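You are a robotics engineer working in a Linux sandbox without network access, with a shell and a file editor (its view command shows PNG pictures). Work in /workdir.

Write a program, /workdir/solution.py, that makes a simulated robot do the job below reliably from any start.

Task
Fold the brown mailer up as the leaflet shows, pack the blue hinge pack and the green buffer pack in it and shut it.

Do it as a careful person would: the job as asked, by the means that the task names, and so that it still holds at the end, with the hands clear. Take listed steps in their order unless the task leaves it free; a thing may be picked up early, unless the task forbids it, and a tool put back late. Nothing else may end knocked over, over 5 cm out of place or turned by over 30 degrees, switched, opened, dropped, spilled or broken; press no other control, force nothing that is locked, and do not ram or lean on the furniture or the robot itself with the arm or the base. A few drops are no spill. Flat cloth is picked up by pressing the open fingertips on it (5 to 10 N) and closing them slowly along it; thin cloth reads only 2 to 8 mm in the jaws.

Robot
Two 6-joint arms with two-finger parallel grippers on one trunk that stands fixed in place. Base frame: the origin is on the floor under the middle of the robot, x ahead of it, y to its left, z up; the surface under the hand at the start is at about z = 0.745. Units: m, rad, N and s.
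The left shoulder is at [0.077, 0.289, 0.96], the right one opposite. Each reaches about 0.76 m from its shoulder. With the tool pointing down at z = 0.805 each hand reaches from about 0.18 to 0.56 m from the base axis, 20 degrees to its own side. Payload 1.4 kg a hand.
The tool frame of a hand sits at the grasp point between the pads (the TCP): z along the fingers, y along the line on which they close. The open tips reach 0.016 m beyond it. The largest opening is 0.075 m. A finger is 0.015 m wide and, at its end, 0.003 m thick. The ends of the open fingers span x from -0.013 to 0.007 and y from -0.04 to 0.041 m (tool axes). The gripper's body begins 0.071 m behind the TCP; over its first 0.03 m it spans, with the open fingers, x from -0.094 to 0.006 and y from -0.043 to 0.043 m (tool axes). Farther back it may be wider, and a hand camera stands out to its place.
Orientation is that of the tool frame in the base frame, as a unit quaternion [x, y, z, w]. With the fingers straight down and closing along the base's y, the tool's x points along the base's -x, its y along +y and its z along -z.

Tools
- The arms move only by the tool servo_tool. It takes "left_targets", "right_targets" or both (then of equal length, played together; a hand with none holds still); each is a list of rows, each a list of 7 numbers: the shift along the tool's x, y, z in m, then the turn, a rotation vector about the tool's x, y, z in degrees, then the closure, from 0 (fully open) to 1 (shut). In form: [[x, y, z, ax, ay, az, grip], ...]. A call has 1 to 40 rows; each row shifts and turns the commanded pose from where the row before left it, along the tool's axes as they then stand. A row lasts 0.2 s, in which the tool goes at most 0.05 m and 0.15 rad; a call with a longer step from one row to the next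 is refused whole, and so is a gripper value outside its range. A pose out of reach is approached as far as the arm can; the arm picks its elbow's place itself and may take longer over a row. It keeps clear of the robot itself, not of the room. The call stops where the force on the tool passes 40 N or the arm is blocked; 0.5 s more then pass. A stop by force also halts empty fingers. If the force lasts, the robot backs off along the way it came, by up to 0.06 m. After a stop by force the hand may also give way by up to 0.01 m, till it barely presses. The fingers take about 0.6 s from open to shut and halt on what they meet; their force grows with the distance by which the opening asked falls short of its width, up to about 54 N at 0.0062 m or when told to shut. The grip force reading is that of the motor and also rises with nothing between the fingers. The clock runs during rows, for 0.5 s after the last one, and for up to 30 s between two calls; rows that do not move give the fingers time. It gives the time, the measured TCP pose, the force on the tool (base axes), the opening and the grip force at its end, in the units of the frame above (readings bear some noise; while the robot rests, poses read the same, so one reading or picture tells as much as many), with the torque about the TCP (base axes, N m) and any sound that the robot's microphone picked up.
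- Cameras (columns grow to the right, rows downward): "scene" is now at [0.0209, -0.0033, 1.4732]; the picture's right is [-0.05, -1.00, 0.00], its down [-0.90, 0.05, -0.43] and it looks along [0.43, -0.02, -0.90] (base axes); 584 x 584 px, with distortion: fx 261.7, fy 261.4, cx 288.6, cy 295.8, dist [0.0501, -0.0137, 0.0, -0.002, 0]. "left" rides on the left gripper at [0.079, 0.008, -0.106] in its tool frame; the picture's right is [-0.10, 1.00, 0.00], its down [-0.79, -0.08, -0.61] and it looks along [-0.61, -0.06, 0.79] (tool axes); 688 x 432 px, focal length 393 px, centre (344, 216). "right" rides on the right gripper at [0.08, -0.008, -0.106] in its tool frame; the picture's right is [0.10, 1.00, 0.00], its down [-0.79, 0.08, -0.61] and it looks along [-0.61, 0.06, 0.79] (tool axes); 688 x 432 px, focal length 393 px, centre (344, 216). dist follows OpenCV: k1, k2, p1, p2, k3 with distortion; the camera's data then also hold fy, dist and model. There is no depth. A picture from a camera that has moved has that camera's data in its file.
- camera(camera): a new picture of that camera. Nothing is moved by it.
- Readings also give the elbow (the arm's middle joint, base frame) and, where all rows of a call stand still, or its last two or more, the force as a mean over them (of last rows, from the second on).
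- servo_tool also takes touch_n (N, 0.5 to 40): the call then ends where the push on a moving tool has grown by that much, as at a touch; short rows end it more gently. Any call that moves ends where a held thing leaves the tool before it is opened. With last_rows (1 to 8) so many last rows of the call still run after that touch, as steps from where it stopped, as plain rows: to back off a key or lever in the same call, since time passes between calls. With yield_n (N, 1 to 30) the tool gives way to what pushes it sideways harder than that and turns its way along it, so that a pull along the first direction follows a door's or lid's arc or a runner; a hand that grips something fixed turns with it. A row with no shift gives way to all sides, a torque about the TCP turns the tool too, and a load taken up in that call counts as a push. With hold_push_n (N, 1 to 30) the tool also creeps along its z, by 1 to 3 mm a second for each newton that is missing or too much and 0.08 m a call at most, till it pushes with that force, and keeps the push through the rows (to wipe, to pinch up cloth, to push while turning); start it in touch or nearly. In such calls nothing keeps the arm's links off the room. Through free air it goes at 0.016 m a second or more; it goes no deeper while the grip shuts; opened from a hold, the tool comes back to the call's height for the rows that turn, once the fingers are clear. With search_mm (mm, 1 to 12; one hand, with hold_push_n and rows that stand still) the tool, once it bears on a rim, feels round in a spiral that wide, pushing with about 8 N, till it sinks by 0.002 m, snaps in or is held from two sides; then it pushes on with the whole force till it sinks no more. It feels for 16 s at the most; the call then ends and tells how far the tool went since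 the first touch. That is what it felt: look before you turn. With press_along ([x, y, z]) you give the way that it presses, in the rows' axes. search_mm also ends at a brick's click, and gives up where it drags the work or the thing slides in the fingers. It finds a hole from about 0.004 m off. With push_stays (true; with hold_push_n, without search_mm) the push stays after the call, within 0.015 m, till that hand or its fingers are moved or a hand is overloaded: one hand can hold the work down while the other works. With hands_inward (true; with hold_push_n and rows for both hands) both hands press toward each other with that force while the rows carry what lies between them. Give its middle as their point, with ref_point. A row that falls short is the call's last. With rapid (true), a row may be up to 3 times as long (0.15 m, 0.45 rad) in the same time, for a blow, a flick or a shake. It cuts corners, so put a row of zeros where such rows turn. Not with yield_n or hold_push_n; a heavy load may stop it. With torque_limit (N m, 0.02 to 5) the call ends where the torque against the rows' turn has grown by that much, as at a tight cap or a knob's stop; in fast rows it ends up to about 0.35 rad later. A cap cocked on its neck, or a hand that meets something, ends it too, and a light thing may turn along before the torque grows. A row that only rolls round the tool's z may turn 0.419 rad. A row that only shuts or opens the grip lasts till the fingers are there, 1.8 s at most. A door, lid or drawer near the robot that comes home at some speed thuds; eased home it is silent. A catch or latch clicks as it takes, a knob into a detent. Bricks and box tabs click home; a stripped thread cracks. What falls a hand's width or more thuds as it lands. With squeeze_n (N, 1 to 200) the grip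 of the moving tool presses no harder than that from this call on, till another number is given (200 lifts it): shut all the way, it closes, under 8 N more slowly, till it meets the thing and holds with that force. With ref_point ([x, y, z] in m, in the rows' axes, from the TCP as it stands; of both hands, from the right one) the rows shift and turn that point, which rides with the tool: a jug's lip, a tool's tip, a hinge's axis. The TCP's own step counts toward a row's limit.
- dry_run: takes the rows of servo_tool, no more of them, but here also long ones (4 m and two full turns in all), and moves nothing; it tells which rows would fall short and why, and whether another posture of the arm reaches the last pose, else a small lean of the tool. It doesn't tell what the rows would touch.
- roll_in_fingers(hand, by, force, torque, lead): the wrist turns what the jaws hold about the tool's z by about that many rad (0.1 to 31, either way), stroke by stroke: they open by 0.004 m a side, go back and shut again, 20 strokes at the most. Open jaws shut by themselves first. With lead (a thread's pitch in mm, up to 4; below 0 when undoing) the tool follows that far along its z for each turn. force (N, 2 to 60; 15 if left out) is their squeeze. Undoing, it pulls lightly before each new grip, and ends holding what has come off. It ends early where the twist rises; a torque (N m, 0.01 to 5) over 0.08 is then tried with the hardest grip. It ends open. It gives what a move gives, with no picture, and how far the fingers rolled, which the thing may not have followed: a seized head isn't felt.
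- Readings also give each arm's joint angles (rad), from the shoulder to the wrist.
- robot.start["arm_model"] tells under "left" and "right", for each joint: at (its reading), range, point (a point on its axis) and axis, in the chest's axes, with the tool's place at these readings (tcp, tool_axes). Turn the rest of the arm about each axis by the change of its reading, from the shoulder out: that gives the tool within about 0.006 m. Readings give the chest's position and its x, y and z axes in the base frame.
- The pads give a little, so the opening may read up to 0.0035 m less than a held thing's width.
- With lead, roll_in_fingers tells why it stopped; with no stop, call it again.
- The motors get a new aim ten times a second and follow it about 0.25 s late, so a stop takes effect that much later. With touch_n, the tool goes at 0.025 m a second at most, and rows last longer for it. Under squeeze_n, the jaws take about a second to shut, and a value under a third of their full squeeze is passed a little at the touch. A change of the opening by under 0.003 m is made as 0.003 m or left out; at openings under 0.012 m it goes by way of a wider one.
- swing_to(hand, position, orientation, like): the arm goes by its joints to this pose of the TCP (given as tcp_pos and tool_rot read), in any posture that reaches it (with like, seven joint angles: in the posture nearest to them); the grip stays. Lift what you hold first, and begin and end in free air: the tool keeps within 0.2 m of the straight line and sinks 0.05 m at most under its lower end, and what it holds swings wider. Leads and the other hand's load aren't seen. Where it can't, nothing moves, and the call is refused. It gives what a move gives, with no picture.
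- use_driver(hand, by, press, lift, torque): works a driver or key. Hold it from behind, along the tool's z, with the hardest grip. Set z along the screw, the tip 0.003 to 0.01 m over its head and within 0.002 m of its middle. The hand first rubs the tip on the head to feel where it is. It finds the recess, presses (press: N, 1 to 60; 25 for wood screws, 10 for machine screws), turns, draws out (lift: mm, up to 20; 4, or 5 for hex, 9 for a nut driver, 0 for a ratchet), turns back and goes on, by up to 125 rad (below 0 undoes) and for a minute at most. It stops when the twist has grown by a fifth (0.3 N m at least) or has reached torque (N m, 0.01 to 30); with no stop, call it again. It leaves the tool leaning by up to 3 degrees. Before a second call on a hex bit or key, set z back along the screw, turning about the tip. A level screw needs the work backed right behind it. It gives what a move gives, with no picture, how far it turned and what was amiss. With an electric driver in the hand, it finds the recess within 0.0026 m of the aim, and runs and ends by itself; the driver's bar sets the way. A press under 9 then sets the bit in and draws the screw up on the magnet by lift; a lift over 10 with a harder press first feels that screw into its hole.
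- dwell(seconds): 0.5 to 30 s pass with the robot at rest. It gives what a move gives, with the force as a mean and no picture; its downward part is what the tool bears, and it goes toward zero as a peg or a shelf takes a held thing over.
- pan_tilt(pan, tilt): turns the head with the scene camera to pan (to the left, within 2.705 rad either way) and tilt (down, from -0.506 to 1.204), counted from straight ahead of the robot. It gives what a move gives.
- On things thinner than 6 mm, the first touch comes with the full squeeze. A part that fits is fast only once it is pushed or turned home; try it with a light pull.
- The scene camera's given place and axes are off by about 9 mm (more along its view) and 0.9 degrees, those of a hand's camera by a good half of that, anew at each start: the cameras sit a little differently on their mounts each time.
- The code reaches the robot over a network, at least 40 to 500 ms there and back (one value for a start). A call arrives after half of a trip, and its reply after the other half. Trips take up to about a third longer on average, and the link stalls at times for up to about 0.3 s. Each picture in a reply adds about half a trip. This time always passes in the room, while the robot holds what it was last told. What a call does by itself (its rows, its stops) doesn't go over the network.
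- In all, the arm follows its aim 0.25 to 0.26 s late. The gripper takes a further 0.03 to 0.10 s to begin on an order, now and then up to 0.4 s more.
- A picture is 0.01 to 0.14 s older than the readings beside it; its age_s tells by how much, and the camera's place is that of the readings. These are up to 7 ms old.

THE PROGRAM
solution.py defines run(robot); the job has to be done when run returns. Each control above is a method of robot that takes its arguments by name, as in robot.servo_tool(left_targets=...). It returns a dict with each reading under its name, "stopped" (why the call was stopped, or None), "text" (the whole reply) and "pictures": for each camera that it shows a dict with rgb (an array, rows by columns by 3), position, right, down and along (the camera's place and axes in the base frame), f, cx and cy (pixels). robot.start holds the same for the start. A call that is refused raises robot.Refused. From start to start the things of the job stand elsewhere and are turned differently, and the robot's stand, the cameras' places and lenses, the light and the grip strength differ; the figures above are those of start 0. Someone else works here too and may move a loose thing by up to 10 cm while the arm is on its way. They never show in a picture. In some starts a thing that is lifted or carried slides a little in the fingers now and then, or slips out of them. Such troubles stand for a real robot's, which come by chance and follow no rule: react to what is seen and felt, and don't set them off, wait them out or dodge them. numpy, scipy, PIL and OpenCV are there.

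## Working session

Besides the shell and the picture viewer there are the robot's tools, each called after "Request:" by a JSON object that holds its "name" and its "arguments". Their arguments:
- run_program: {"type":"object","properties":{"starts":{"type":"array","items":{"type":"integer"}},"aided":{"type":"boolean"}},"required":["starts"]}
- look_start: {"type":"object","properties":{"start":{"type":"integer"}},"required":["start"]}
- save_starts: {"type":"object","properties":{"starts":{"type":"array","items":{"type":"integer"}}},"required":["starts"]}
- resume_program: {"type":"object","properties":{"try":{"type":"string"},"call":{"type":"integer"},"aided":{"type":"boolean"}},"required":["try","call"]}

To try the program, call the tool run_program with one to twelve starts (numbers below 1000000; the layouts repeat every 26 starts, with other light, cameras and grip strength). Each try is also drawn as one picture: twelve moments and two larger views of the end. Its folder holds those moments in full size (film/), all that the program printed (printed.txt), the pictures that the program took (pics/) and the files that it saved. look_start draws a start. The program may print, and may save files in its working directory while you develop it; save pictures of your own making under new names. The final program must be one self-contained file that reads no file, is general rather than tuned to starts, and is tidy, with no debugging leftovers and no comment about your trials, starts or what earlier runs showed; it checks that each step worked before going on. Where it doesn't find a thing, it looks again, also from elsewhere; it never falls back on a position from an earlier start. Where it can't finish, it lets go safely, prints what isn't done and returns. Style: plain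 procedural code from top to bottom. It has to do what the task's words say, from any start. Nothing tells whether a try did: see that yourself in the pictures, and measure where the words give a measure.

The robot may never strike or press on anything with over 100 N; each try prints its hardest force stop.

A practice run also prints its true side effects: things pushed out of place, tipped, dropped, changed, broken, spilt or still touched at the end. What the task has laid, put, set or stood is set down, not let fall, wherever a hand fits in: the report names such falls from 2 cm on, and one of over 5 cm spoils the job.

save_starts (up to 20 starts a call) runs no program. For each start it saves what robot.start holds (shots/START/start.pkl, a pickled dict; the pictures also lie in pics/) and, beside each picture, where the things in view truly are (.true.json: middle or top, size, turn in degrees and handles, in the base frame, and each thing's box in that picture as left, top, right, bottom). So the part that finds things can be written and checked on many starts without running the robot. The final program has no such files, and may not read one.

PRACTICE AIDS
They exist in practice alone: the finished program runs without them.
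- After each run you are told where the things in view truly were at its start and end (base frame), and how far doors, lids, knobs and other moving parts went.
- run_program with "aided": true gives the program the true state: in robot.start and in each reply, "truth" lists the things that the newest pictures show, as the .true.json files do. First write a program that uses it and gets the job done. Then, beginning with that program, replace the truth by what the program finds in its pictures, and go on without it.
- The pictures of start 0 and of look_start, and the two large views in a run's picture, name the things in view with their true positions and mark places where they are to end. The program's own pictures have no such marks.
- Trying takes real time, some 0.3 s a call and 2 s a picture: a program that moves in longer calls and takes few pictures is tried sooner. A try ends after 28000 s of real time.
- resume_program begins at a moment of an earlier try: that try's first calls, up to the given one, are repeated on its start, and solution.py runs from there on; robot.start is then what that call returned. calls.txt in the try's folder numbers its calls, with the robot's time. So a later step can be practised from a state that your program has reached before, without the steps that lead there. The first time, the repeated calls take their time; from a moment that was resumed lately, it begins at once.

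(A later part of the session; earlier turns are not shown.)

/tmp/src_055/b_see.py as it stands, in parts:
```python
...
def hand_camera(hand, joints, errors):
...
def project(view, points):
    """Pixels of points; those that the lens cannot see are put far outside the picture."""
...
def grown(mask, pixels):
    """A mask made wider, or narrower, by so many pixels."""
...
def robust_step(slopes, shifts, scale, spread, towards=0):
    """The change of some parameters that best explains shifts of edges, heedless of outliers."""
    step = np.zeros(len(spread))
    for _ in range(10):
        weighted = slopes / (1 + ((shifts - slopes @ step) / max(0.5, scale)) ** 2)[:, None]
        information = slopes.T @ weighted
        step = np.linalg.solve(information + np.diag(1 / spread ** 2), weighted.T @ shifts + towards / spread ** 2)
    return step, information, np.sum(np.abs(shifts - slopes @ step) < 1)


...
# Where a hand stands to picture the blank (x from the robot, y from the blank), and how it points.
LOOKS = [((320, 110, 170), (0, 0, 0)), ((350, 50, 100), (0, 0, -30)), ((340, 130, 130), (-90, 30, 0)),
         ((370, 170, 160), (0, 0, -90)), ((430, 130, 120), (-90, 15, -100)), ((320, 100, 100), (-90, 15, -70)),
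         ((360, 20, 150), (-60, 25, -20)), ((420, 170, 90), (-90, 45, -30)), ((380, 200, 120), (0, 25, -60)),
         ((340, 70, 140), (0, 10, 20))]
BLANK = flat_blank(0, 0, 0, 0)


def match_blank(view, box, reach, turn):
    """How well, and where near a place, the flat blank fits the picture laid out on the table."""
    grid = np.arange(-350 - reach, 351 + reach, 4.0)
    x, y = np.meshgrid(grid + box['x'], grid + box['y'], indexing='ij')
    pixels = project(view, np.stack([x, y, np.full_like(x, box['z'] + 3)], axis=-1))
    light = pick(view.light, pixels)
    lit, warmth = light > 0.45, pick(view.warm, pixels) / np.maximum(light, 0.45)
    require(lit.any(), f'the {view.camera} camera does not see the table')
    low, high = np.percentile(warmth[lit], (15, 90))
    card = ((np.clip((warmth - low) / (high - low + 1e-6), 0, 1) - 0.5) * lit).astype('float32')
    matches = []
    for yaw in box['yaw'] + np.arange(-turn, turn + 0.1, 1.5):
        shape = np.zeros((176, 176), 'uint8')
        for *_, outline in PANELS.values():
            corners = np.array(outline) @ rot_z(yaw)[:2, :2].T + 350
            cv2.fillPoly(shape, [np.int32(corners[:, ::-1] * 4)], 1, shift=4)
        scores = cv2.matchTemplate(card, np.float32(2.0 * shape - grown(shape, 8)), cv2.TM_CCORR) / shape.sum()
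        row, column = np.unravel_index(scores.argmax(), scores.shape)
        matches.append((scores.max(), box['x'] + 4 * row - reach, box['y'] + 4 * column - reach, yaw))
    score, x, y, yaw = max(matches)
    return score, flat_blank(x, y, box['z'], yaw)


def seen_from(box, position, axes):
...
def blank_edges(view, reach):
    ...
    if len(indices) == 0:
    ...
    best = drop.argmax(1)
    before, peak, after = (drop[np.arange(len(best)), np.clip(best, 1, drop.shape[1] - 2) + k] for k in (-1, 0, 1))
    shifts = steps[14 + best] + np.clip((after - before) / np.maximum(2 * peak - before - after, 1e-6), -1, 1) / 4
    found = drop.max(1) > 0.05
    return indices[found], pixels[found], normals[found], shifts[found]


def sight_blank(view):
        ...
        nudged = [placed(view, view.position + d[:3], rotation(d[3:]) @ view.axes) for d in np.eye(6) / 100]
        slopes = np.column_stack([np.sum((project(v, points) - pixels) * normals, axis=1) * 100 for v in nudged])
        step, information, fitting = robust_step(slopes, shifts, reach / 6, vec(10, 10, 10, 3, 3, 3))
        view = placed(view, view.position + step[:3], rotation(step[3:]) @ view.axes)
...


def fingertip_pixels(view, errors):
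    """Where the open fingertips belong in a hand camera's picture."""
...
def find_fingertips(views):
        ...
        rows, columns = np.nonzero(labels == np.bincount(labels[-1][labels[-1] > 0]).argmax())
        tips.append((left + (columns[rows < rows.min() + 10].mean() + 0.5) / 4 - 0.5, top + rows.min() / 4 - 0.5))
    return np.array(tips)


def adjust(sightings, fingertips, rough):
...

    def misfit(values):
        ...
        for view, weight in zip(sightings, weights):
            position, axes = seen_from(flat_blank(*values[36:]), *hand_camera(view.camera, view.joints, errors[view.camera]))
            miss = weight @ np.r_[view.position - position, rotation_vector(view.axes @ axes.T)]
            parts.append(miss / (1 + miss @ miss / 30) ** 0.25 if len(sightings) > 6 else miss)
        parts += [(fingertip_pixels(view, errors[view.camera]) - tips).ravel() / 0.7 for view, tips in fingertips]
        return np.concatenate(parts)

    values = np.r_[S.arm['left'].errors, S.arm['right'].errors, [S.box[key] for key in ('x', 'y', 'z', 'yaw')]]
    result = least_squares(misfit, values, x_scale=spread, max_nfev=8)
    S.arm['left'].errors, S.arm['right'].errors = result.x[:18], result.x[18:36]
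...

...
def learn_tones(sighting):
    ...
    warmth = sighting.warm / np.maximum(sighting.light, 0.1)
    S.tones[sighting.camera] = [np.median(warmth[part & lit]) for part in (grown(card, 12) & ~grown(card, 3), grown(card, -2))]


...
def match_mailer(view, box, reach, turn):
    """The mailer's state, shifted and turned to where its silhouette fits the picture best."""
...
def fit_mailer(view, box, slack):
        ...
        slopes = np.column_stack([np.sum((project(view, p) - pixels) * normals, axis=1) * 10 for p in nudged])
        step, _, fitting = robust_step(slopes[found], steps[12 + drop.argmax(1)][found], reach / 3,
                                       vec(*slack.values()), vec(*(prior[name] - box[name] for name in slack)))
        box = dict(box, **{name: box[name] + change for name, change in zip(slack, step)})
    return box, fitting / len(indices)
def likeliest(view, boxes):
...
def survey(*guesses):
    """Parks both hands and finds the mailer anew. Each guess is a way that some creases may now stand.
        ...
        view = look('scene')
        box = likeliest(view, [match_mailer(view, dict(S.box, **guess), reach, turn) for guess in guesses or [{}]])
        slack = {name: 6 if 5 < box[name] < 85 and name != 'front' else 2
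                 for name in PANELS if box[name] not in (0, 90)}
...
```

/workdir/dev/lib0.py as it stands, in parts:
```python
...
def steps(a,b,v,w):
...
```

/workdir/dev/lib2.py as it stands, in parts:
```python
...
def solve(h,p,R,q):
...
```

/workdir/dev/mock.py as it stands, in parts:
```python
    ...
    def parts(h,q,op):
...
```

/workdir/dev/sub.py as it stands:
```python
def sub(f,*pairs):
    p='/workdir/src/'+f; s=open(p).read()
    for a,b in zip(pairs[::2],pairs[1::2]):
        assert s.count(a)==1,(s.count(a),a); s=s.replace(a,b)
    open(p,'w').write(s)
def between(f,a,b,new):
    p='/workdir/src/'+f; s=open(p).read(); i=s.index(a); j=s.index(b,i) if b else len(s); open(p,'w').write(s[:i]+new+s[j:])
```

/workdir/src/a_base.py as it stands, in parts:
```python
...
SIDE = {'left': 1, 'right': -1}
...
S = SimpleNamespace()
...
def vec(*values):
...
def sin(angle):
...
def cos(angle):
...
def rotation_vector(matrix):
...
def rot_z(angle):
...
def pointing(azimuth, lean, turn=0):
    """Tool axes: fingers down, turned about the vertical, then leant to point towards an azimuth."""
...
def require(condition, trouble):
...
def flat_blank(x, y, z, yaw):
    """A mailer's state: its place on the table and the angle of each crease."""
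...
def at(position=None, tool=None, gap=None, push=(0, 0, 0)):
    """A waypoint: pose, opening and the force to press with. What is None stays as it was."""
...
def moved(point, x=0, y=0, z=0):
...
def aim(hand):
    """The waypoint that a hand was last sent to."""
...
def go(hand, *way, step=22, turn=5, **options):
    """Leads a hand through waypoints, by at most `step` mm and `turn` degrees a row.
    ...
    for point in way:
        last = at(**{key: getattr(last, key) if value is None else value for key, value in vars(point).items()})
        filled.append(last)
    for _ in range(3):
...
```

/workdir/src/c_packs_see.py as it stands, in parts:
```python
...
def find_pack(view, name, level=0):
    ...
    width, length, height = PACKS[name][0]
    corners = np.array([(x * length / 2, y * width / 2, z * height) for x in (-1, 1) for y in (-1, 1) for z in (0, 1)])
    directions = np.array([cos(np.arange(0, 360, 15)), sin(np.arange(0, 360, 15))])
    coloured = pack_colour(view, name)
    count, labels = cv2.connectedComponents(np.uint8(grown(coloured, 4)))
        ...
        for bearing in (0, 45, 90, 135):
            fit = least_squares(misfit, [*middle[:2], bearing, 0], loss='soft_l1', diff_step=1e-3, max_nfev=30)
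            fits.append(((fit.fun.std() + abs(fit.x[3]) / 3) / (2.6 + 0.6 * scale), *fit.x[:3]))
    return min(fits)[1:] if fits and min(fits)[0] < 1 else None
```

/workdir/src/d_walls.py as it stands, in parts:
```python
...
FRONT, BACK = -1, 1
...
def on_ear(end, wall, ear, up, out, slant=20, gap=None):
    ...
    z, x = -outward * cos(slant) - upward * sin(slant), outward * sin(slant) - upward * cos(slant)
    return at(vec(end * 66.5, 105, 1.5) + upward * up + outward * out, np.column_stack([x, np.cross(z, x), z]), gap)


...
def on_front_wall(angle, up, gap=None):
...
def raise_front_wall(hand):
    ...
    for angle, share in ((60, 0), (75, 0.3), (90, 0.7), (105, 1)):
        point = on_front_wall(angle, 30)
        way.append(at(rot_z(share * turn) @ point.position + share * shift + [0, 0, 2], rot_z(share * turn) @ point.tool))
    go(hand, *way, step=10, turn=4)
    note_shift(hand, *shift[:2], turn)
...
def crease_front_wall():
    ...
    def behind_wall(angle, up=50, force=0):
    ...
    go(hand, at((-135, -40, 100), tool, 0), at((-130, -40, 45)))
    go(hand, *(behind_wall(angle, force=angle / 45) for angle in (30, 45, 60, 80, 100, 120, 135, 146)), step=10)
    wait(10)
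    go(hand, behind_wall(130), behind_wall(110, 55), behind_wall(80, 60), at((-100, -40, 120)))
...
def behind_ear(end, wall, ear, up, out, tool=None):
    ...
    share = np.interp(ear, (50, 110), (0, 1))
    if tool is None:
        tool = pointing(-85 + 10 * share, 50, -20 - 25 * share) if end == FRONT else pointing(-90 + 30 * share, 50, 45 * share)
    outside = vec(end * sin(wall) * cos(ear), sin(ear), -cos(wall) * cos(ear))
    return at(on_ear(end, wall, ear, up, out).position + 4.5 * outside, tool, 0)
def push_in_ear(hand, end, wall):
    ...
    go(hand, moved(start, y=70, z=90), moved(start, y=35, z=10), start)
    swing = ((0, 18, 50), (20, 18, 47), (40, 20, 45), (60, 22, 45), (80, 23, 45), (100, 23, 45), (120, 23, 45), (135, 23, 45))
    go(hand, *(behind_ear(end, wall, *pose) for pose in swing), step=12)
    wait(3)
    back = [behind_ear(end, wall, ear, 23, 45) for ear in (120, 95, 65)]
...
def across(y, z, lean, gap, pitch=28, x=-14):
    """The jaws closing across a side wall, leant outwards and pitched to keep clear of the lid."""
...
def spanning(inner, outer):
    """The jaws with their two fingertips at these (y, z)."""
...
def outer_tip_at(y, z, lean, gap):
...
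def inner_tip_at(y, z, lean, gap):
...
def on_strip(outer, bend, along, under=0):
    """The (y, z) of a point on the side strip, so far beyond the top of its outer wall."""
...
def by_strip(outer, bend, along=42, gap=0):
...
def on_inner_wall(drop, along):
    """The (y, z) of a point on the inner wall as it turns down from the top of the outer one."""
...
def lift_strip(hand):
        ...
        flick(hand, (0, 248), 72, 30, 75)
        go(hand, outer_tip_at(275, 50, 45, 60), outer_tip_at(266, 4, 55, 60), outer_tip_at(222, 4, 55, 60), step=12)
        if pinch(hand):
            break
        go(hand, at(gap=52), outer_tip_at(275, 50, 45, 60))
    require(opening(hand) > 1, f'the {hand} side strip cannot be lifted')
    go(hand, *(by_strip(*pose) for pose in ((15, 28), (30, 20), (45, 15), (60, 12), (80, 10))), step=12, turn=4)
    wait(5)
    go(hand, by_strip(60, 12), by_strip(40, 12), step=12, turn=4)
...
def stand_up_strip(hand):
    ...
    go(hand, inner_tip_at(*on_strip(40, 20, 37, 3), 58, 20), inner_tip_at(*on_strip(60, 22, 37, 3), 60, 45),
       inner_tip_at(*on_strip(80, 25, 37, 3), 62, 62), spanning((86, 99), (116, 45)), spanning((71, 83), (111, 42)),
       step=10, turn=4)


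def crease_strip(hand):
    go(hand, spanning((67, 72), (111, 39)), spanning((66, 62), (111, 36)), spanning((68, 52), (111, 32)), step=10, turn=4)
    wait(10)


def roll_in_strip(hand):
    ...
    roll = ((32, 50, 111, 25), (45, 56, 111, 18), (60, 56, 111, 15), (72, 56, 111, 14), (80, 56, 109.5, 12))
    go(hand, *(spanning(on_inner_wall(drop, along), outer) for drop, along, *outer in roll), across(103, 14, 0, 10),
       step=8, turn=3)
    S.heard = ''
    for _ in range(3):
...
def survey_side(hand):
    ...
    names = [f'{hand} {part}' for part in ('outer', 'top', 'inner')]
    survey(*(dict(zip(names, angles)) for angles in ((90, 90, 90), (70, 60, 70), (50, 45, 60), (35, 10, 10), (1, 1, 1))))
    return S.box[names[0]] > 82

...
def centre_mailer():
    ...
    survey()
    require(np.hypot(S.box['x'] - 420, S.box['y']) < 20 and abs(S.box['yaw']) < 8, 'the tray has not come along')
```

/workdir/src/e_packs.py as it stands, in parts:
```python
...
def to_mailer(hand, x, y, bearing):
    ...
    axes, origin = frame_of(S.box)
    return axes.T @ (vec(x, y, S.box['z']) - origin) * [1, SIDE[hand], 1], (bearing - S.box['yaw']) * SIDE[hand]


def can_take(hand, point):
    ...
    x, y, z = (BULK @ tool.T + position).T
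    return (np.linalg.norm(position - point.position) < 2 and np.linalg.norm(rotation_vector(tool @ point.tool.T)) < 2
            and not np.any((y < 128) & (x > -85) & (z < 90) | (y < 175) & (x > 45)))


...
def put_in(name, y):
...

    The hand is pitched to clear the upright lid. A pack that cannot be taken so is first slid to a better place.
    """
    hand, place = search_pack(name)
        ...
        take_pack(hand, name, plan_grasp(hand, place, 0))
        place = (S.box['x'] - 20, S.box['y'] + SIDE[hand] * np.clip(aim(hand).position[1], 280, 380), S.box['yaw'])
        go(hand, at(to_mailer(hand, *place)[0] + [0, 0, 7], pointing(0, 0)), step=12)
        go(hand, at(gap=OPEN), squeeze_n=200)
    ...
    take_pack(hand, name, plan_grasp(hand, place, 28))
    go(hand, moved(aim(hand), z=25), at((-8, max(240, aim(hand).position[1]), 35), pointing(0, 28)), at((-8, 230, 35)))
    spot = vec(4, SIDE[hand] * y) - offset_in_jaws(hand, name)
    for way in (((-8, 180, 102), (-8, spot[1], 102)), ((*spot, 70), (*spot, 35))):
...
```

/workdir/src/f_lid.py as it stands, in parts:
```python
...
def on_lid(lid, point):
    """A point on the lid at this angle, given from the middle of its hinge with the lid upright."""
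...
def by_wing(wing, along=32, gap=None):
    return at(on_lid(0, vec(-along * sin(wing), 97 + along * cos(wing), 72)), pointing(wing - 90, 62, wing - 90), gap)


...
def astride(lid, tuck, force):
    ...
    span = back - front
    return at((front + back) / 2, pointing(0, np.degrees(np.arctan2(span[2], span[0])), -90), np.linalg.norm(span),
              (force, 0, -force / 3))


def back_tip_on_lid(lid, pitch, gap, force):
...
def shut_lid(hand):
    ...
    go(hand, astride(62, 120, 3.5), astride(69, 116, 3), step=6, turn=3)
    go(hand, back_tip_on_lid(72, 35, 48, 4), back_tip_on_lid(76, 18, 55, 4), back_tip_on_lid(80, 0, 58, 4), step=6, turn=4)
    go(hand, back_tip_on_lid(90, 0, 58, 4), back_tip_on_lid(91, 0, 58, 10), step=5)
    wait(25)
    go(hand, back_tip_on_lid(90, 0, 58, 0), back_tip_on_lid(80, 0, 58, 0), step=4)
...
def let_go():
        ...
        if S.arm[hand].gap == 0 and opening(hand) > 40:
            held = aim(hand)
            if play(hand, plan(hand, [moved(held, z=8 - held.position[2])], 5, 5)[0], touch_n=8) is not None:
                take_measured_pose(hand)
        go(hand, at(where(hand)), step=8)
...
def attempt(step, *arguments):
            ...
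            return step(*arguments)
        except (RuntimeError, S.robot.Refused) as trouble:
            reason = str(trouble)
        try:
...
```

```bash
cd /workdir; cp -r src /tmp/src_before_tidy; python3 - <<'E'
import sys; sys.path.insert(0,'dev')
from sub import *
sub('a_base.py',
"""        last = at(**{key: getattr(last, key) if value is None else value for key, value in vars(point).items()})
""","""        given = {key: value for key, value in vars(point).items() if value is not None}
        last = at(**{**vars(last), **given})
""")
sub('b_see.py',
"""        step = np.linalg.solve(information + np.diag(1 / spread ** 2), weighted.T @ shifts + towards / spread ** 2)
""","""        step = np.linalg.solve(information + np.diag(1 / spread ** 2),
                               weighted.T @ shifts + towards / spread ** 2)
""",
"""LOOKS = [((320, 110, 170), (0, 0, 0)), ((350, 50, 100), (0, 0, -30)), ((340, 130, 130), (-90, 30, 0)),
         ((370, 170, 160), (0, 0, -90)), ((430, 130, 120), (-90, 15, -100)), ((320, 100, 100), (-90, 15, -70)),
         ((360, 20, 150), (-60, 25, -20)), ((420, 170, 90), (-90, 45, -30)), ((380, 200, 120), (0, 25, -60)),
         ((340, 70, 140), (0, 10, 20))]
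""","""LOOKS = [((320, 110, 170), (0, 0, 0)), ((350, 50, 100), (0, 0, -30)),
         ((340, 130, 130), (-90, 30, 0)), ((370, 170, 160), (0, 0, -90)),
         ((430, 130, 120), (-90, 15, -100)), ((320, 100, 100), (-90, 15, -70)),
         ((360, 20, 150), (-60, 25, -20)), ((420, 170, 90), (-90, 45, -30)),
         ((380, 200, 120), (0, 25, -60)), ((340, 70, 140), (0, 10, 20))]
""",
"""        scores = cv2.matchTemplate(card, np.float32(2.0 * shape - grown(shape, 8)), cv2.TM_CCORR) / shape.sum()
""","""        template = np.float32(2.0 * shape - grown(shape, 8))
        scores = cv2.matchTemplate(card, template, cv2.TM_CCORR) / shape.sum()
""",
"""    before, peak, after = (drop[np.arange(len(best)), np.clip(best, 1, drop.shape[1] - 2) + k] for k in (-1, 0, 1))
    shifts = steps[14 + best] + np.clip((after - before) / np.maximum(2 * peak - before - after, 1e-6), -1, 1) / 4
""","""    middle = np.clip(best, 1, drop.shape[1] - 2)
    before, peak, after = (drop[np.arange(len(best)), middle + k] for k in (-1, 0, 1))
    between = np.clip((after - before) / np.maximum(2 * peak - before - after, 1e-6), -1, 1)
    shifts = steps[14 + best] + between / 4
""",
"""        slopes = np.column_stack([np.sum((project(v, points) - pixels) * normals, axis=1) * 100 for v in nudged])
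""","""        slopes = np.column_stack([np.sum((project(each, points) - pixels) * normals, axis=1) * 100
                                  for each in nudged])
""",
"""        tips.append((left + (columns[rows < rows.min() + 10].mean() + 0.5) / 4 - 0.5, top + rows.min() / 4 - 0.5))
""","""        column = columns[rows < rows.min() + 10].mean()
        tips.append((left + (column + 0.5) / 4 - 0.5, top + rows.min() / 4 - 0.5))
""",
"""            position, axes = seen_from(flat_blank(*values[36:]), *hand_camera(view.camera, view.joints, errors[view.camera]))
""","""            camera = hand_camera(view.camera, view.joints, errors[view.camera])
            position, axes = seen_from(flat_blank(*values[36:]), *camera)
""",
"""        parts += [(fingertip_pixels(view, errors[view.camera]) - tips).ravel() / 0.7 for view, tips in fingertips]
""","""        for view, tips in fingertips:
            parts.append((fingertip_pixels(view, errors[view.camera]) - tips).ravel() / 0.7)
""",
"""    values = np.r_[S.arm['left'].errors, S.arm['right'].errors, [S.box[key] for key in ('x', 'y', 'z', 'yaw')]]
""","""    place = [S.box[key] for key in ('x', 'y', 'z', 'yaw')]
    values = np.r_[S.arm['left'].errors, S.arm['right'].errors, place]
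""",
"""    S.tones[sighting.camera] = [np.median(warmth[part & lit]) for part in (grown(card, 12) & ~grown(card, 3), grown(card, -2))]
""","""    table = grown(card, 12) & ~grown(card, 3)
    S.tones[sighting.camera] = [np.median(warmth[part & lit]) for part in (table, grown(card, -2))]
""",
"""        step, _, fitting = robust_step(slopes[found], steps[12 + drop.argmax(1)][found], reach / 3,
                                       vec(*slack.values()), vec(*(prior[name] - box[name] for name in slack)))
""","""        towards = vec(*(prior[name] - box[name] for name in slack))
        step, _, fitting = robust_step(slopes[found], steps[12 + drop.argmax(1)][found], reach / 3,
                                       vec(*slack.values()), towards)
""",
"""        box = likeliest(view, [match_mailer(view, dict(S.box, **guess), reach, turn) for guess in guesses or [{}]])
""","""        boxes = [match_mailer(view, dict(S.box, **guess), reach, turn) for guess in guesses or [{}]]
        box = likeliest(view, boxes)
""")
sub('c_packs_see.py',
"""    corners = np.array([(x * length / 2, y * width / 2, z * height) for x in (-1, 1) for y in (-1, 1) for z in (0, 1)])
""","""    corners = np.array([(x * length / 2, y * width / 2, z * height)
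                        for x in (-1, 1) for y in (-1, 1) for z in (0, 1)])
""",
"""            fit = least_squares(misfit, [*middle[:2], bearing, 0], loss='soft_l1', diff_step=1e-3, max_nfev=30)
""","""            guess = [*middle[:2], bearing, 0]
            fit = least_squares(misfit, guess, loss='soft_l1', diff_step=1e-3, max_nfev=30)
""")
sub('d_walls.py',
"""    return at(vec(end * 66.5, 105, 1.5) + upward * up + outward * out, np.column_stack([x, np.cross(z, x), z]), gap)
""","""    position = vec(end * 66.5, 105, 1.5) + upward * up + outward * out
    return at(position, np.column_stack([x, np.cross(z, x), z]), gap)
""",
"""        point = on_front_wall(angle, 30)
        way.append(at(rot_z(share * turn) @ point.position + share * shift + [0, 0, 2], rot_z(share * turn) @ point.tool))
""","""        point, turned = on_front_wall(angle, 30), rot_z(share * turn)
        way.append(at(turned @ point.position + share * shift + [0, 0, 2], turned @ point.tool))
""",
"""    go(hand, *(behind_wall(angle, force=angle / 45) for angle in (30, 45, 60, 80, 100, 120, 135, 146)), step=10)
""","""    swing = (30, 45, 60, 80, 100, 120, 135, 146)
    go(hand, *(behind_wall(angle, force=angle / 45) for angle in swing), step=10)
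""",
"""    if tool is None:
        tool = pointing(-85 + 10 * share, 50, -20 - 25 * share) if end == FRONT else pointing(-90 + 30 * share, 50, 45 * share)
""","""    if tool is None and end == FRONT:
        tool = pointing(-85 + 10 * share, 50, -20 - 25 * share)
    elif tool is None:
        tool = pointing(-90 + 30 * share, 50, 45 * share)
""",
"""    swing = ((0, 18, 50), (20, 18, 47), (40, 20, 45), (60, 22, 45), (80, 23, 45), (100, 23, 45), (120, 23, 45), (135, 23, 45))
""","""    swing = ((0, 18, 50), (20, 18, 47), (40, 20, 45), (60, 22, 45),
             (80, 23, 45), (100, 23, 45), (120, 23, 45), (135, 23, 45))
""",
"""        go(hand, outer_tip_at(275, 50, 45, 60), outer_tip_at(266, 4, 55, 60), outer_tip_at(222, 4, 55, 60), step=12)
""","""        go(hand, outer_tip_at(275, 50, 45, 60), outer_tip_at(266, 4, 55, 60), outer_tip_at(222, 4, 55, 60),
           step=12)
""",
"""    go(hand, *(by_strip(*pose) for pose in ((15, 28), (30, 20), (45, 15), (60, 12), (80, 10))), step=12, turn=4)
""","""    swing = ((15, 28), (30, 20), (45, 15), (60, 12), (80, 10))
    go(hand, *(by_strip(*pose) for pose in swing), step=12, turn=4)
""",
"""       inner_tip_at(*on_strip(80, 25, 37, 3), 62, 62), spanning((86, 99), (116, 45)), spanning((71, 83), (111, 42)),
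       step=10, turn=4)
""","""       inner_tip_at(*on_strip(80, 25, 37, 3), 62, 62), spanning((86, 99), (116, 45)),
       spanning((71, 83), (111, 42)), step=10, turn=4)
""",
"""    go(hand, spanning((67, 72), (111, 39)), spanning((66, 62), (111, 36)), spanning((68, 52), (111, 32)), step=10, turn=4)
""","""    go(hand, spanning((67, 72), (111, 39)), spanning((66, 62), (111, 36)), spanning((68, 52), (111, 32)),
       step=10, turn=4)
""",
"""    go(hand, *(spanning(on_inner_wall(drop, along), outer) for drop, along, *outer in roll), across(103, 14, 0, 10),
       step=8, turn=3)
""","""    go(hand, *(spanning(on_inner_wall(drop, along), outer) for drop, along, *outer in roll),
       across(103, 14, 0, 10), step=8, turn=3)
""",
"""    survey(*(dict(zip(names, angles)) for angles in ((90, 90, 90), (70, 60, 70), (50, 45, 60), (35, 10, 10), (1, 1, 1))))
""","""    stages = ((90, 90, 90), (70, 60, 70), (50, 45, 60), (35, 10, 10), (1, 1, 1))
    survey(*(dict(zip(names, angles)) for angles in stages))
""",
"""    require(np.hypot(S.box['x'] - 420, S.box['y']) < 20 and abs(S.box['yaw']) < 8, 'the tray has not come along')
""","""    miss = np.hypot(S.box['x'] - 420, S.box['y'])
    require(miss < 20 and abs(S.box['yaw']) < 8, 'the tray has not come along')
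""")
sub('e_packs.py',
"""    return axes.T @ (vec(x, y, S.box['z']) - origin) * [1, SIDE[hand], 1], (bearing - S.box['yaw']) * SIDE[hand]
""","""    position = axes.T @ (vec(x, y, S.box['z']) - origin)
    return position * [1, SIDE[hand], 1], (bearing - S.box['yaw']) * SIDE[hand]
""",
"""    return (np.linalg.norm(position - point.position) < 2 and np.linalg.norm(rotation_vector(tool @ point.tool.T)) < 2
            and not np.any((y < 128) & (x > -85) & (z < 90) | (y < 175) & (x > 45)))
""","""    misses = np.linalg.norm([position - point.position, rotation_vector(tool @ point.tool.T)], axis=1)
    return misses.max() < 2 and not np.any((y < 128) & (x > -85) & (z < 90) | (y < 175) & (x > 45))
""",
"""    The hand is pitched to clear the upright lid. A pack that cannot be taken so is first slid to a better place.
""","""    The hand is pitched to clear the upright lid. A pack that cannot be taken so is first turned square.
""",
"""        place = (S.box['x'] - 20, S.box['y'] + SIDE[hand] * np.clip(aim(hand).position[1], 280, 380), S.box['yaw'])
""","""        aside = SIDE[hand] * np.clip(aim(hand).position[1], 280, 380)
        place = (S.box['x'] - 20, S.box['y'] + aside, S.box['yaw'])
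""",
"""    go(hand, moved(aim(hand), z=25), at((-8, max(240, aim(hand).position[1]), 35), pointing(0, 28)), at((-8, 230, 35)))
""","""    held = aim(hand)
    go(hand, moved(held, z=25), at((-8, max(240, held.position[1]), 35), pointing(0, 28)), at((-8, 230, 35)))
""")
sub('f_lid.py',
"""    return at(on_lid(0, vec(-along * sin(wing), 97 + along * cos(wing), 72)), pointing(wing - 90, 62, wing - 90), gap)
""","""    \"\"\"The jaws round a wing of the upright lid.\"\"\"
    point = vec(-along * sin(wing), 97 + along * cos(wing), 72)
    return at(on_lid(0, point), pointing(wing - 90, 62, wing - 90), gap)
""",
"""    return at((front + back) / 2, pointing(0, np.degrees(np.arctan2(span[2], span[0])), -90), np.linalg.norm(span),
              (force, 0, -force / 3))
""","""    tool = pointing(0, np.degrees(np.arctan2(span[2], span[0])), -90)
    return at((front + back) / 2, tool, np.linalg.norm(span), (force, 0, -force / 3))
""",
"""    go(hand, back_tip_on_lid(72, 35, 48, 4), back_tip_on_lid(76, 18, 55, 4), back_tip_on_lid(80, 0, 58, 4), step=6, turn=4)
""","""    go(hand, back_tip_on_lid(72, 35, 48, 4), back_tip_on_lid(76, 18, 55, 4), back_tip_on_lid(80, 0, 58, 4),
       step=6, turn=4)
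""",
"""        except (RuntimeError, S.robot.Refused) as trouble:
""","""        except (RuntimeError, ValueError, ArithmeticError, cv2.error, S.robot.Refused) as trouble:
""")
E
awk 'length>110 {print FILENAME":"FNR": "$0}' src/*.py; python3 dev/mk.py; sed -n 1,60p dev/mock.py; cat dev/s.sh
```

```text
1664 lines
# offline rehearsal with a perfect robot: python errors, long rows, IK shortfalls, clearances
import sys; sys.path.insert(0,'/workdir/dev')
from ld import *; import viz
from scipy.spatial import cKDTree
def dense(G): return np.vstack([np.vstack([x,(x[:,None]+x[None]).reshape(-1,3)/2]) if len(x)<17 else np.vstack([x[:13]*t+x[13:]*(1-t) for t in np.linspace(0,1,9)]) for x in G])
def make(box,lim=(25,35,5),geo=True):
    g=load(); S=g['S']; st=pickle.load(open('/workdir/shots/0/start.pkl','rb')); trace=[]
    class Mock:
        start=st; Refused=KeyError; width=2; t=0
        def servo_tool(s,**kw):
            r=dict(S.reply,text='heard: click',stopped=None); k=3 if kw.get('rapid') else 1
            for h in g['HANDS']:
                a=S.arm[h]; r[h+'_joint angles']=np.insert(a.joints+g['PLAY']*a.way,2,0); r[h+'_opening']=max(a.gap,s.width)/1e3
                for row in kw.get(h+'_targets',[]):
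                    s.t+=.2
                    if np.linalg.norm(row[:3])>.05*k or np.linalg.norm(row[3:6])>8.5*k: print('LONG ROW',h,np.round(row,3))
            s.t+=.7
            return r
        def dwell(s,seconds): s.t+=seconds; return s.servo_tool()
    g['set_up'](Mock()); S.box=g['flat_blank'](*box[:2],745,box[2] if len(box)>2 else 0)
    def survey(*gs):
        for h in g['HANDS']: g['park'](h)
        if gs: S.box.update(gs[g['pick_guess'](gs)])
    g['survey']=survey; g['pick_guess']=lambda gs:0; jf=g['joints_for']; go=g['go']
    def joints_for(h,p,R,q):
        q=jf(h,p,R,q); pp,RR=g['pose_at'](h,q); trace.append((h,q,np.linalg.norm(p-pp),np.linalg.norm(g['rotation_vector'](R@RR.T)))); return q
    def parts(h,q,op):
        a=S.arm[h]; R=np.eye(3); t=a.chest; P=[];A=[]
        for ax,pt,d in zip(a.axes,a.points,q-a.home):
            P.append(R@pt+t);A.append(R@ax); r=g['rotation'](ax*np.degrees(d)); t=R@(pt-r@pt)+t; R=R@r
        p,R,_=g['forward'](h,q); wc=p+R@[-44,0,-182]; d=(P[4]-wc)/np.linalg.norm(P[4]-wc)
        return [x@R.T+p for x in viz.gripper(op)]+[viz.cyl(wc+d*30,wc+d*88,31),viz.cyl(P[3]-A[3]*35,P[3]+A[3]*35,31),viz.cyl(P[3],P[2],28)]
    def go2(h,*way,**kw):
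        trace.clear(); op=S.arm[h].gap; go(h,*way,**kw); w=[999,999,999,0,0]; o=g['OTHER'][h]; f=sys._getframe(1)
        O=cKDTree(dense(parts(o,S.arm[o].joints,S.arm[o].gap))) if geo else None
        for _,q,e0,e1 in trace[::2]+trace[-1:]:
            w[3:]=max(w[3],e0),max(w[4],e1)
            if not geo: continue
            C=parts(h,q,min(op,S.arm[h].gap)); A=dense(C); d=np.linalg.norm(np.maximum(0,np.c_[A[:,0]-160,np.abs(A[:,2]-848)-18,np.abs(A[:,1])-350]),axis=1).min()
            w[:3]=min(w[0],d),min(w[1],O.query(A)[0].min()),min(w[2],min(x[:,2].min() for x in C[10:])-745)
        if w[0]<lim[0] or w[1]<lim[1] or w[2]<lim[2] or w[3]>2 or w[4]>3: print(box,f.f_code.co_name,f.f_lineno-f.f_code.co_firstlineno,h,g['aim'](h).position.round(),'plate %.0f hands %.0f table %.0f ik %.0f %.0f'%tuple(w))
    g['joints_for']=joints_for; g['go']=go2
    return g
if __name__=='__main__':
  for box in eval(sys.argv[1]):
    g=make(box); S=g['S']; n=[0]
    for name,step,*a in g['STEPS'][1:]:
        n[0]=0
        def pg(gs):
            n[0]+=1
            return -1 if step.__name__=='fold_side_wall' and n[0]==1 else 0
        g['pick_guess']=pg; S.robot.width=2
        if step.__name__=='pack':
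            c=[0]; S.robot.width=g['PACKS'][a[0]][0][0]; g['look']=lambda c:None
            g['place_in_tray']=lambda v,n:(c.__setitem__(0,c[0]+1),None if c[0]==1 else 1)[1]; g['find_pack']=lambda v,n:(340,330 if a[1]>0 else -300,20)
        step(*a)
    print(box,'time %.0f'%S.robot.t)
#!/bin/bash
# s.sh RUN : short summary of each start
for d in /workdir/runs/$1*; do echo "## $(basename $d) flicks $(grep -c 'flick:16' $d/log.txt) $(grep -o 'misfit [0-9.]*' $d/log.txt | tr '\n' ' ')"; awk '/^== STEP/{s=$3} /FAILED|POOR|Traceback|Error|LID|^== END/||(/^  ! /&&!/heard: click, click/){print "  [" s "] " substr($0,1,170)}' $d/log.txt; done
```

```bash
cd /workdir; python3 - <<'E'
import sys; sys.path.insert(0,'dev')
from sub import *
sub('f_lid.py',"except (RuntimeError, ValueError, ArithmeticError, cv2.error, S.robot.Refused) as trouble:","except Exception as trouble:")
E
python3 dev/mk.py
```

```text
1664 lines
```

Request:
{"name": "run_program", "arguments": {"starts": [39,50,46,27,32,26,28,29,30,31,33,35], "aided": true}}

```text
start 39: the program ran to its end; ended at 1220 s after 478 calls; force stops 0; side effects: none; picture: runs/073_start39/film.png
truly, at the start (base frame, m): brown mailer middle [0.425, 0.125, 0.746], turned -90.0 degrees; blue hinge pack middle [0.457, 0.447, 0.755], turned -93.0 degrees; brown mailer inside top [0.429, 0.125, 0.748], turned -90.0 degrees; green buffer pack middle [0.494, -0.211, 0.754], turned -84.0 degrees; brown mailer left front ear middle [0.326, 0.26, 0.746], turned to -0.0 degrees (shut 90.0, open 0.0); brown mailer front wall middle [0.325, 0.125, 0.746], turned to 0.0 degrees (shut 90.0, open 0.0); brown mailer left outer wall middle [0.425, 0.267, 0.746], turned to 0.0 degrees (shut 90.0, open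 0.0); brown mailer left wall top middle [0.425, 0.305, 0.746], turned to 0.0 degrees (shut 90.0, open 0.0); brown mailer left inner wall middle [0.425, 0.342, 0.746], turned to 0.0 degrees (shut 90.0, open 0.0); brown mailer left back ear middle [0.524, 0.26, 0.746], turned to 0.0 degrees (shut 90.0, open 0.0); brown mailer back wall middle [0.526, 0.125, 0.746], turned to -0.0 degrees (shut 90.0, open 0.0); brown mailer right front ear middle [0.326, -0.01, 0.746], turned to -0.0 degrees (shut 90.0, open 0.0); brown mailer right outer wall middle [0.425, -0.017, 0.746], turned to 0.0 degrees (shut 90.0, open 0.0); brown mailer right wall top middle [0.425, -0.055, 0.746], turned to 0.0 degrees (shut 90.0, open 0.0); brown mailer left lid wing middle [0.626, 0.248, 0.746], turned to 0.0 degrees (shut 90.0, open 0.0); brown mailer right back ear middle [0.524, -0.01, 0.746], turned to 0.0 degrees (shut 90.0, open 0.0)
truly, at the end (base frame, m): brown mailer right wall top middle [0.411, -0.094, 0.815], turned to 87.9 degrees (shut 90.0, open 0.0); brown mailer left wall top middle [0.405, 0.116, 0.815], turned to 90.0 degrees (shut 90.0, open 0.0); brown mailer right outer wall middle [0.412, -0.097, 0.781], turned to 89.6 degrees (shut 90.0, open 0.0); brown mailer right inner wall middle [0.411, -0.09, 0.781], turned to 91.5 degrees (shut 90.0, open 0.0); brown mailer left outer wall middle [0.405, 0.12, 0.781], turned to 89.6 degrees (shut 90.0, open 0.0); brown mailer right lid wing middle [0.411, -0.085, 0.787], turned to 93.0 degrees (shut 90.0, open 0.0); brown mailer left inner wall middle [0.405, 0.112, 0.781], turned to 89.4 degrees (shut 90.0, open 0.0); brown mailer left lid wing middle [0.405, 0.108, 0.787], turned to 89.1 degrees (shut 90.0, open 0.0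); brown mailer front wall middle [0.341, 0.009, 0.78], turned to 89.2 degrees (shut 90.0, open 0.0); brown mailer lid middle [0.408, 0.011, 0.812], turned to 90.9 degrees (shut 90.0, open 0.0)
truly, parts that move: brown mailer left front ear turns from 90 (shut) to 0 (open) degrees: -0 at the start, -3.9 to 152.3 on the way, 89.6 at the end; brown mailer front wall turns from 90 (shut) to 0 (open) degrees: 0 at the start, 0 to 137.4 on the way, 89.2 at the end; brown mailer left outer wall turns from 90 (shut) to 0 (open) degrees: 0 at the start, 0 to 90.4 on the way, 89.6 at the end; brown mailer left wall top turns from 90 (shut) to 0 (open) degrees: 0 at the start, 0 to 96.8 on the way, 90 at the end; brown mailer left inner wall turns from 90 (shut) to 0 (open) degrees: 0 at the start, 0 to 106.7 on the way, 89.4 at the end; brown mailer left back ear turns from 90 (shut) to 0 (open) degrees: 0 at the start, -0.9 to 154.7 on the way, 89.6 at the end; brown mailer back wall turns from 90 (shut) to 0 (open) degrees: -0 at the start, -0.1 to 142.7 on the way, 91.1 at the end; brown mailer right front ear turns from 90 (shut) to 0 (open) degrees: -0 at the start, -3.9 to 123.2 on the way, 89.6 at the end

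start 50: the program ran to its end; ended at 894 s after 419 calls; force stops 0; side effects: none; picture: runs/073_start50/film.png
truly, at the start (base frame, m): brown mailer middle [0.375, 0.125, 0.746], turned -90.0 degrees; blue hinge pack middle [0.383, 0.48, 0.755], turned -74.0 degrees; brown mailer inside top [0.379, 0.125, 0.748], turned -90.0 degrees; green buffer pack middle [0.447, -0.239, 0.754], turned -84.0 degrees; brown mailer left inner wall middle [0.375, 0.342, 0.746], turned to 0.0 degrees (shut 90.0, open 0.0); brown mailer left wall top middle [0.375, 0.305, 0.746], turned to 0.0 degrees (shut 90.0, open 0.0); brown mailer left outer wall middle [0.375, 0.267, 0.746], turned to 0.0 degrees (shut 90.0, open 0.0); brown mailer left front ear middle [0.276, 0.26, 0.746], turned to -0.0 degrees (shut 90.0, open 0.0); brown mailer left back ear middle [0.474, 0.26, 0.746], turned to 0.0 degrees (shut 90.0, open 0.0); brown mailer front wall middle [0.275, 0.125, 0.746], turned to 0.0 degrees (shut 90.0, open 0.0); brown mailer back wall middle [0.476, 0.125, 0.746], turned to -0.0 degrees (shut 90.0, open 0.0); brown mailer left lid wing middle [0.576, 0.248, 0.746], turned to 0.0 degrees (shut 90.0, open 0.0); brown mailer lid middle [0.574, 0.125, 0.746], turned to 0.0 degrees (shut 90.0, open 0.0); brown mailer right inner wall middle [0.375, -0.092, 0.746], turned to 0.0 degrees (shut 90.0, open 0.0); brown mailer right front ear middle [0.276, -0.01, 0.746], turned to -0.0 degrees (shut 90.0, open 0.0); brown mailer right wall top middle [0.375, -0.055, 0.746], turned to 0.0 degrees (shut 90.0, open 0.0)
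truly, at the end (base frame, m): brown mailer middle [0.32, 0.132, 0.746], turned -89.0 degrees; blue hinge pack middle [0.383, 0.48, 0.755], turned -74.0 degrees; brown mailer inside top [0.324, 0.133, 0.748], turned -89.0 degrees; green buffer pack middle [0.447, -0.239, 0.754], turned -84.0 degrees; brown mailer left inner wall middle [0.316, 0.349, 0.747], turned to -0.0 degrees (shut 90.0, open 0.0); brown mailer left wall top middle [0.317, 0.312, 0.747], turned to -0.0 degrees (shut 90.0, open 0.0); brown mailer left outer wall middle [0.318, 0.275, 0.747], turned to 0.1 degrees (shut 90.0, open 0.0); brown mailer left front ear middle [0.218, 0.266, 0.747], turned to 0.0 degrees (shut 90.0, open 0.0); brown mailer left back ear middle [0.417, 0.269, 0.747], turned to 0.1 degrees (shut 90.0, open 0.0); brown mailer left lid wing middle [0.518, 0.258, 0.747], turned to 0.0 degrees (shut 90.0, open 0.0); brown mailer front wall middle [0.22, 0.131, 0.747], turned to 0.0 degrees (shut 90.0, open 0.0); brown mailer back wall middle [0.421, 0.134, 0.747], turned to 0.0 degrees (shut 90.0, open 0.0); brown mailer right inner wall middle [0.323, -0.084, 0.747], turned to 0.2 degrees (shut 90.0, open 0.0); brown mailer lid middle [0.519, 0.136, 0.747], turned to -0.0 degrees (shut 90.0, open 0.0); brown mailer right wall top middle [0.323, -0.047, 0.747], turned to -0.2 degrees (shut 90.0, open 0.0); brown mailer right back ear middle [0.421, 0.003, 0.762], turned to 31.1 degrees (shut 90.0, open 0.0)
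truly, parts that move: brown mailer left inner wall turns from 90 (shut) to 0 (open) degrees: 0 at the start, 0 to 0 on the way, -0 at the end; brown mailer left wall top turns from 90 (shut) to 0 (open) degrees: 0 at the start, 0 to 0 on the way, -0 at the end; brown mailer left outer wall turns from 90 (shut) to 0 (open) degrees: 0 at the start, 0 to 0.1 on the way, 0.1 at the end; brown mailer left front ear turns from 90 (shut) to 0 (open) degrees: -0 at the start, -0 to -0 on the way, 0 at the end; brown mailer left back ear turns from 90 (shut) to 0 (open) degrees: 0 at the start, 0 to 0.1 on the way, 0.1 at the end; brown mailer front wall turns from 90 (shut) to 0 (open) degrees: 0 at the start, 0 to 0.1 on the way, 0 at the end; brown mailer back wall turns from 90 (shut) to 0 (open) degrees: -0 at the start, -0.4 to 0.6 on the way, 0 at the end; brown mailer left lid wing turns from 90 (shut) to 0 (open) degrees: 0 at the start, 0 to 0 on the way, 0 at the end
Not done, because the back ear is not in the jaws: raising the front and back walls, creasing the front wall, folding in the left ears, folding in the right ears, locking the first side wall, locking the second side wall, centring the tray, packing the blue hinge pack, packing the green buffer pack, folding the tuck flap, folding in the left wing, folding in the right wing, tipping the lid, shutting the lid

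start 46: the program ran to its end; ended at 1196 s after 435 calls; force stops 0; side effects: none; picture: runs/073_start46/film.png
truly, at the start (base frame, m): brown mailer middle [0.425, -0.025, 0.746], turned -90.0 degrees; blue hinge pack middle [0.471, 0.326, 0.755], turned -110.0 degrees; brown mailer inside top [0.429, -0.025, 0.748], turned -90.0 degrees; green buffer pack middle [0.493, -0.383, 0.754], turned -87.0 degrees; brown mailer left front ear middle [0.326, 0.11, 0.746], turned to -0.0 degrees (shut 90.0, open 0.0); brown mailer right front ear middle [0.326, -0.16, 0.746], turned to -0.0 degrees (shut 90.0, open 0.0); brown mailer left outer wall middle [0.425, 0.117, 0.746], turned to 0.0 degrees (shut 90.0, open 0.0); brown mailer left wall top middle [0.425, 0.155, 0.746], turned to 0.0 degrees (shut 90.0, open 0.0); brown mailer left inner wall middle [0.425, 0.192, 0.746], turned to 0.0 degrees (shut 90.0, open 0.0); brown mailer front wall middle [0.325, -0.025, 0.746], turned to 0.0 degrees (shut 90.0, open 0.0); brown mailer right outer wall middle [0.425, -0.167, 0.746], turned to 0.0 degrees (shut 90.0, open 0.0); brown mailer right wall top middle [0.425, -0.205, 0.746], turned to 0.0 degrees (shut 90.0, open 0.0); brown mailer right inner wall middle [0.425, -0.242, 0.746], turned to 0.0 degrees (shut 90.0, open 0.0); brown mailer left back ear middle [0.524, 0.11, 0.746], turned to 0.0 degrees (shut 90.0, open 0.0); brown mailer right back ear middle [0.524, -0.16, 0.746], turned to 0.0 degrees (shut 90.0, open 0.0); brown mailer back wall middle [0.526, -0.025, 0.746], turned to -0.0 degrees (shut 90.0, open 0.0)
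truly, at the end (base frame, m): brown mailer left wall top middle [0.409, 0.103, 0.815], turned to 88.7 degrees (shut 90.0, open 0.0); brown mailer right wall top middle [0.409, -0.107, 0.815], turned to 89.5 degrees (shut 90.0, open 0.0); brown mailer left outer wall middle [0.409, 0.107, 0.781], turned to 89.6 degrees (shut 90.0, open 0.0); brown mailer right outer wall middle [0.409, -0.11, 0.781], turned to 89.6 degrees (shut 90.0, open 0.0); brown mailer left inner wall middle [0.409, 0.1, 0.781], turned to 90.7 degrees (shut 90.0, open 0.0); brown mailer left lid wing middle [0.409, 0.094, 0.787], turned to 92.5 degrees (shut 90.0, open 0.0); brown mailer right inner wall middle [0.409, -0.103, 0.781], turned to 89.9 degrees (shut 90.0, open 0.0); brown mailer right lid wing middle [0.409, -0.098, 0.787], turned to 91.6 degrees (shut 90.0, open 0.0); brown mailer front wall middle [0.342, -0.002, 0.78], turned to 89.2 degrees (shut 90.0, open 0.0); brown mailer lid middle [0.409, -0.002, 0.812], turned to 90.9 degrees (shut 90.0, open 0.0)
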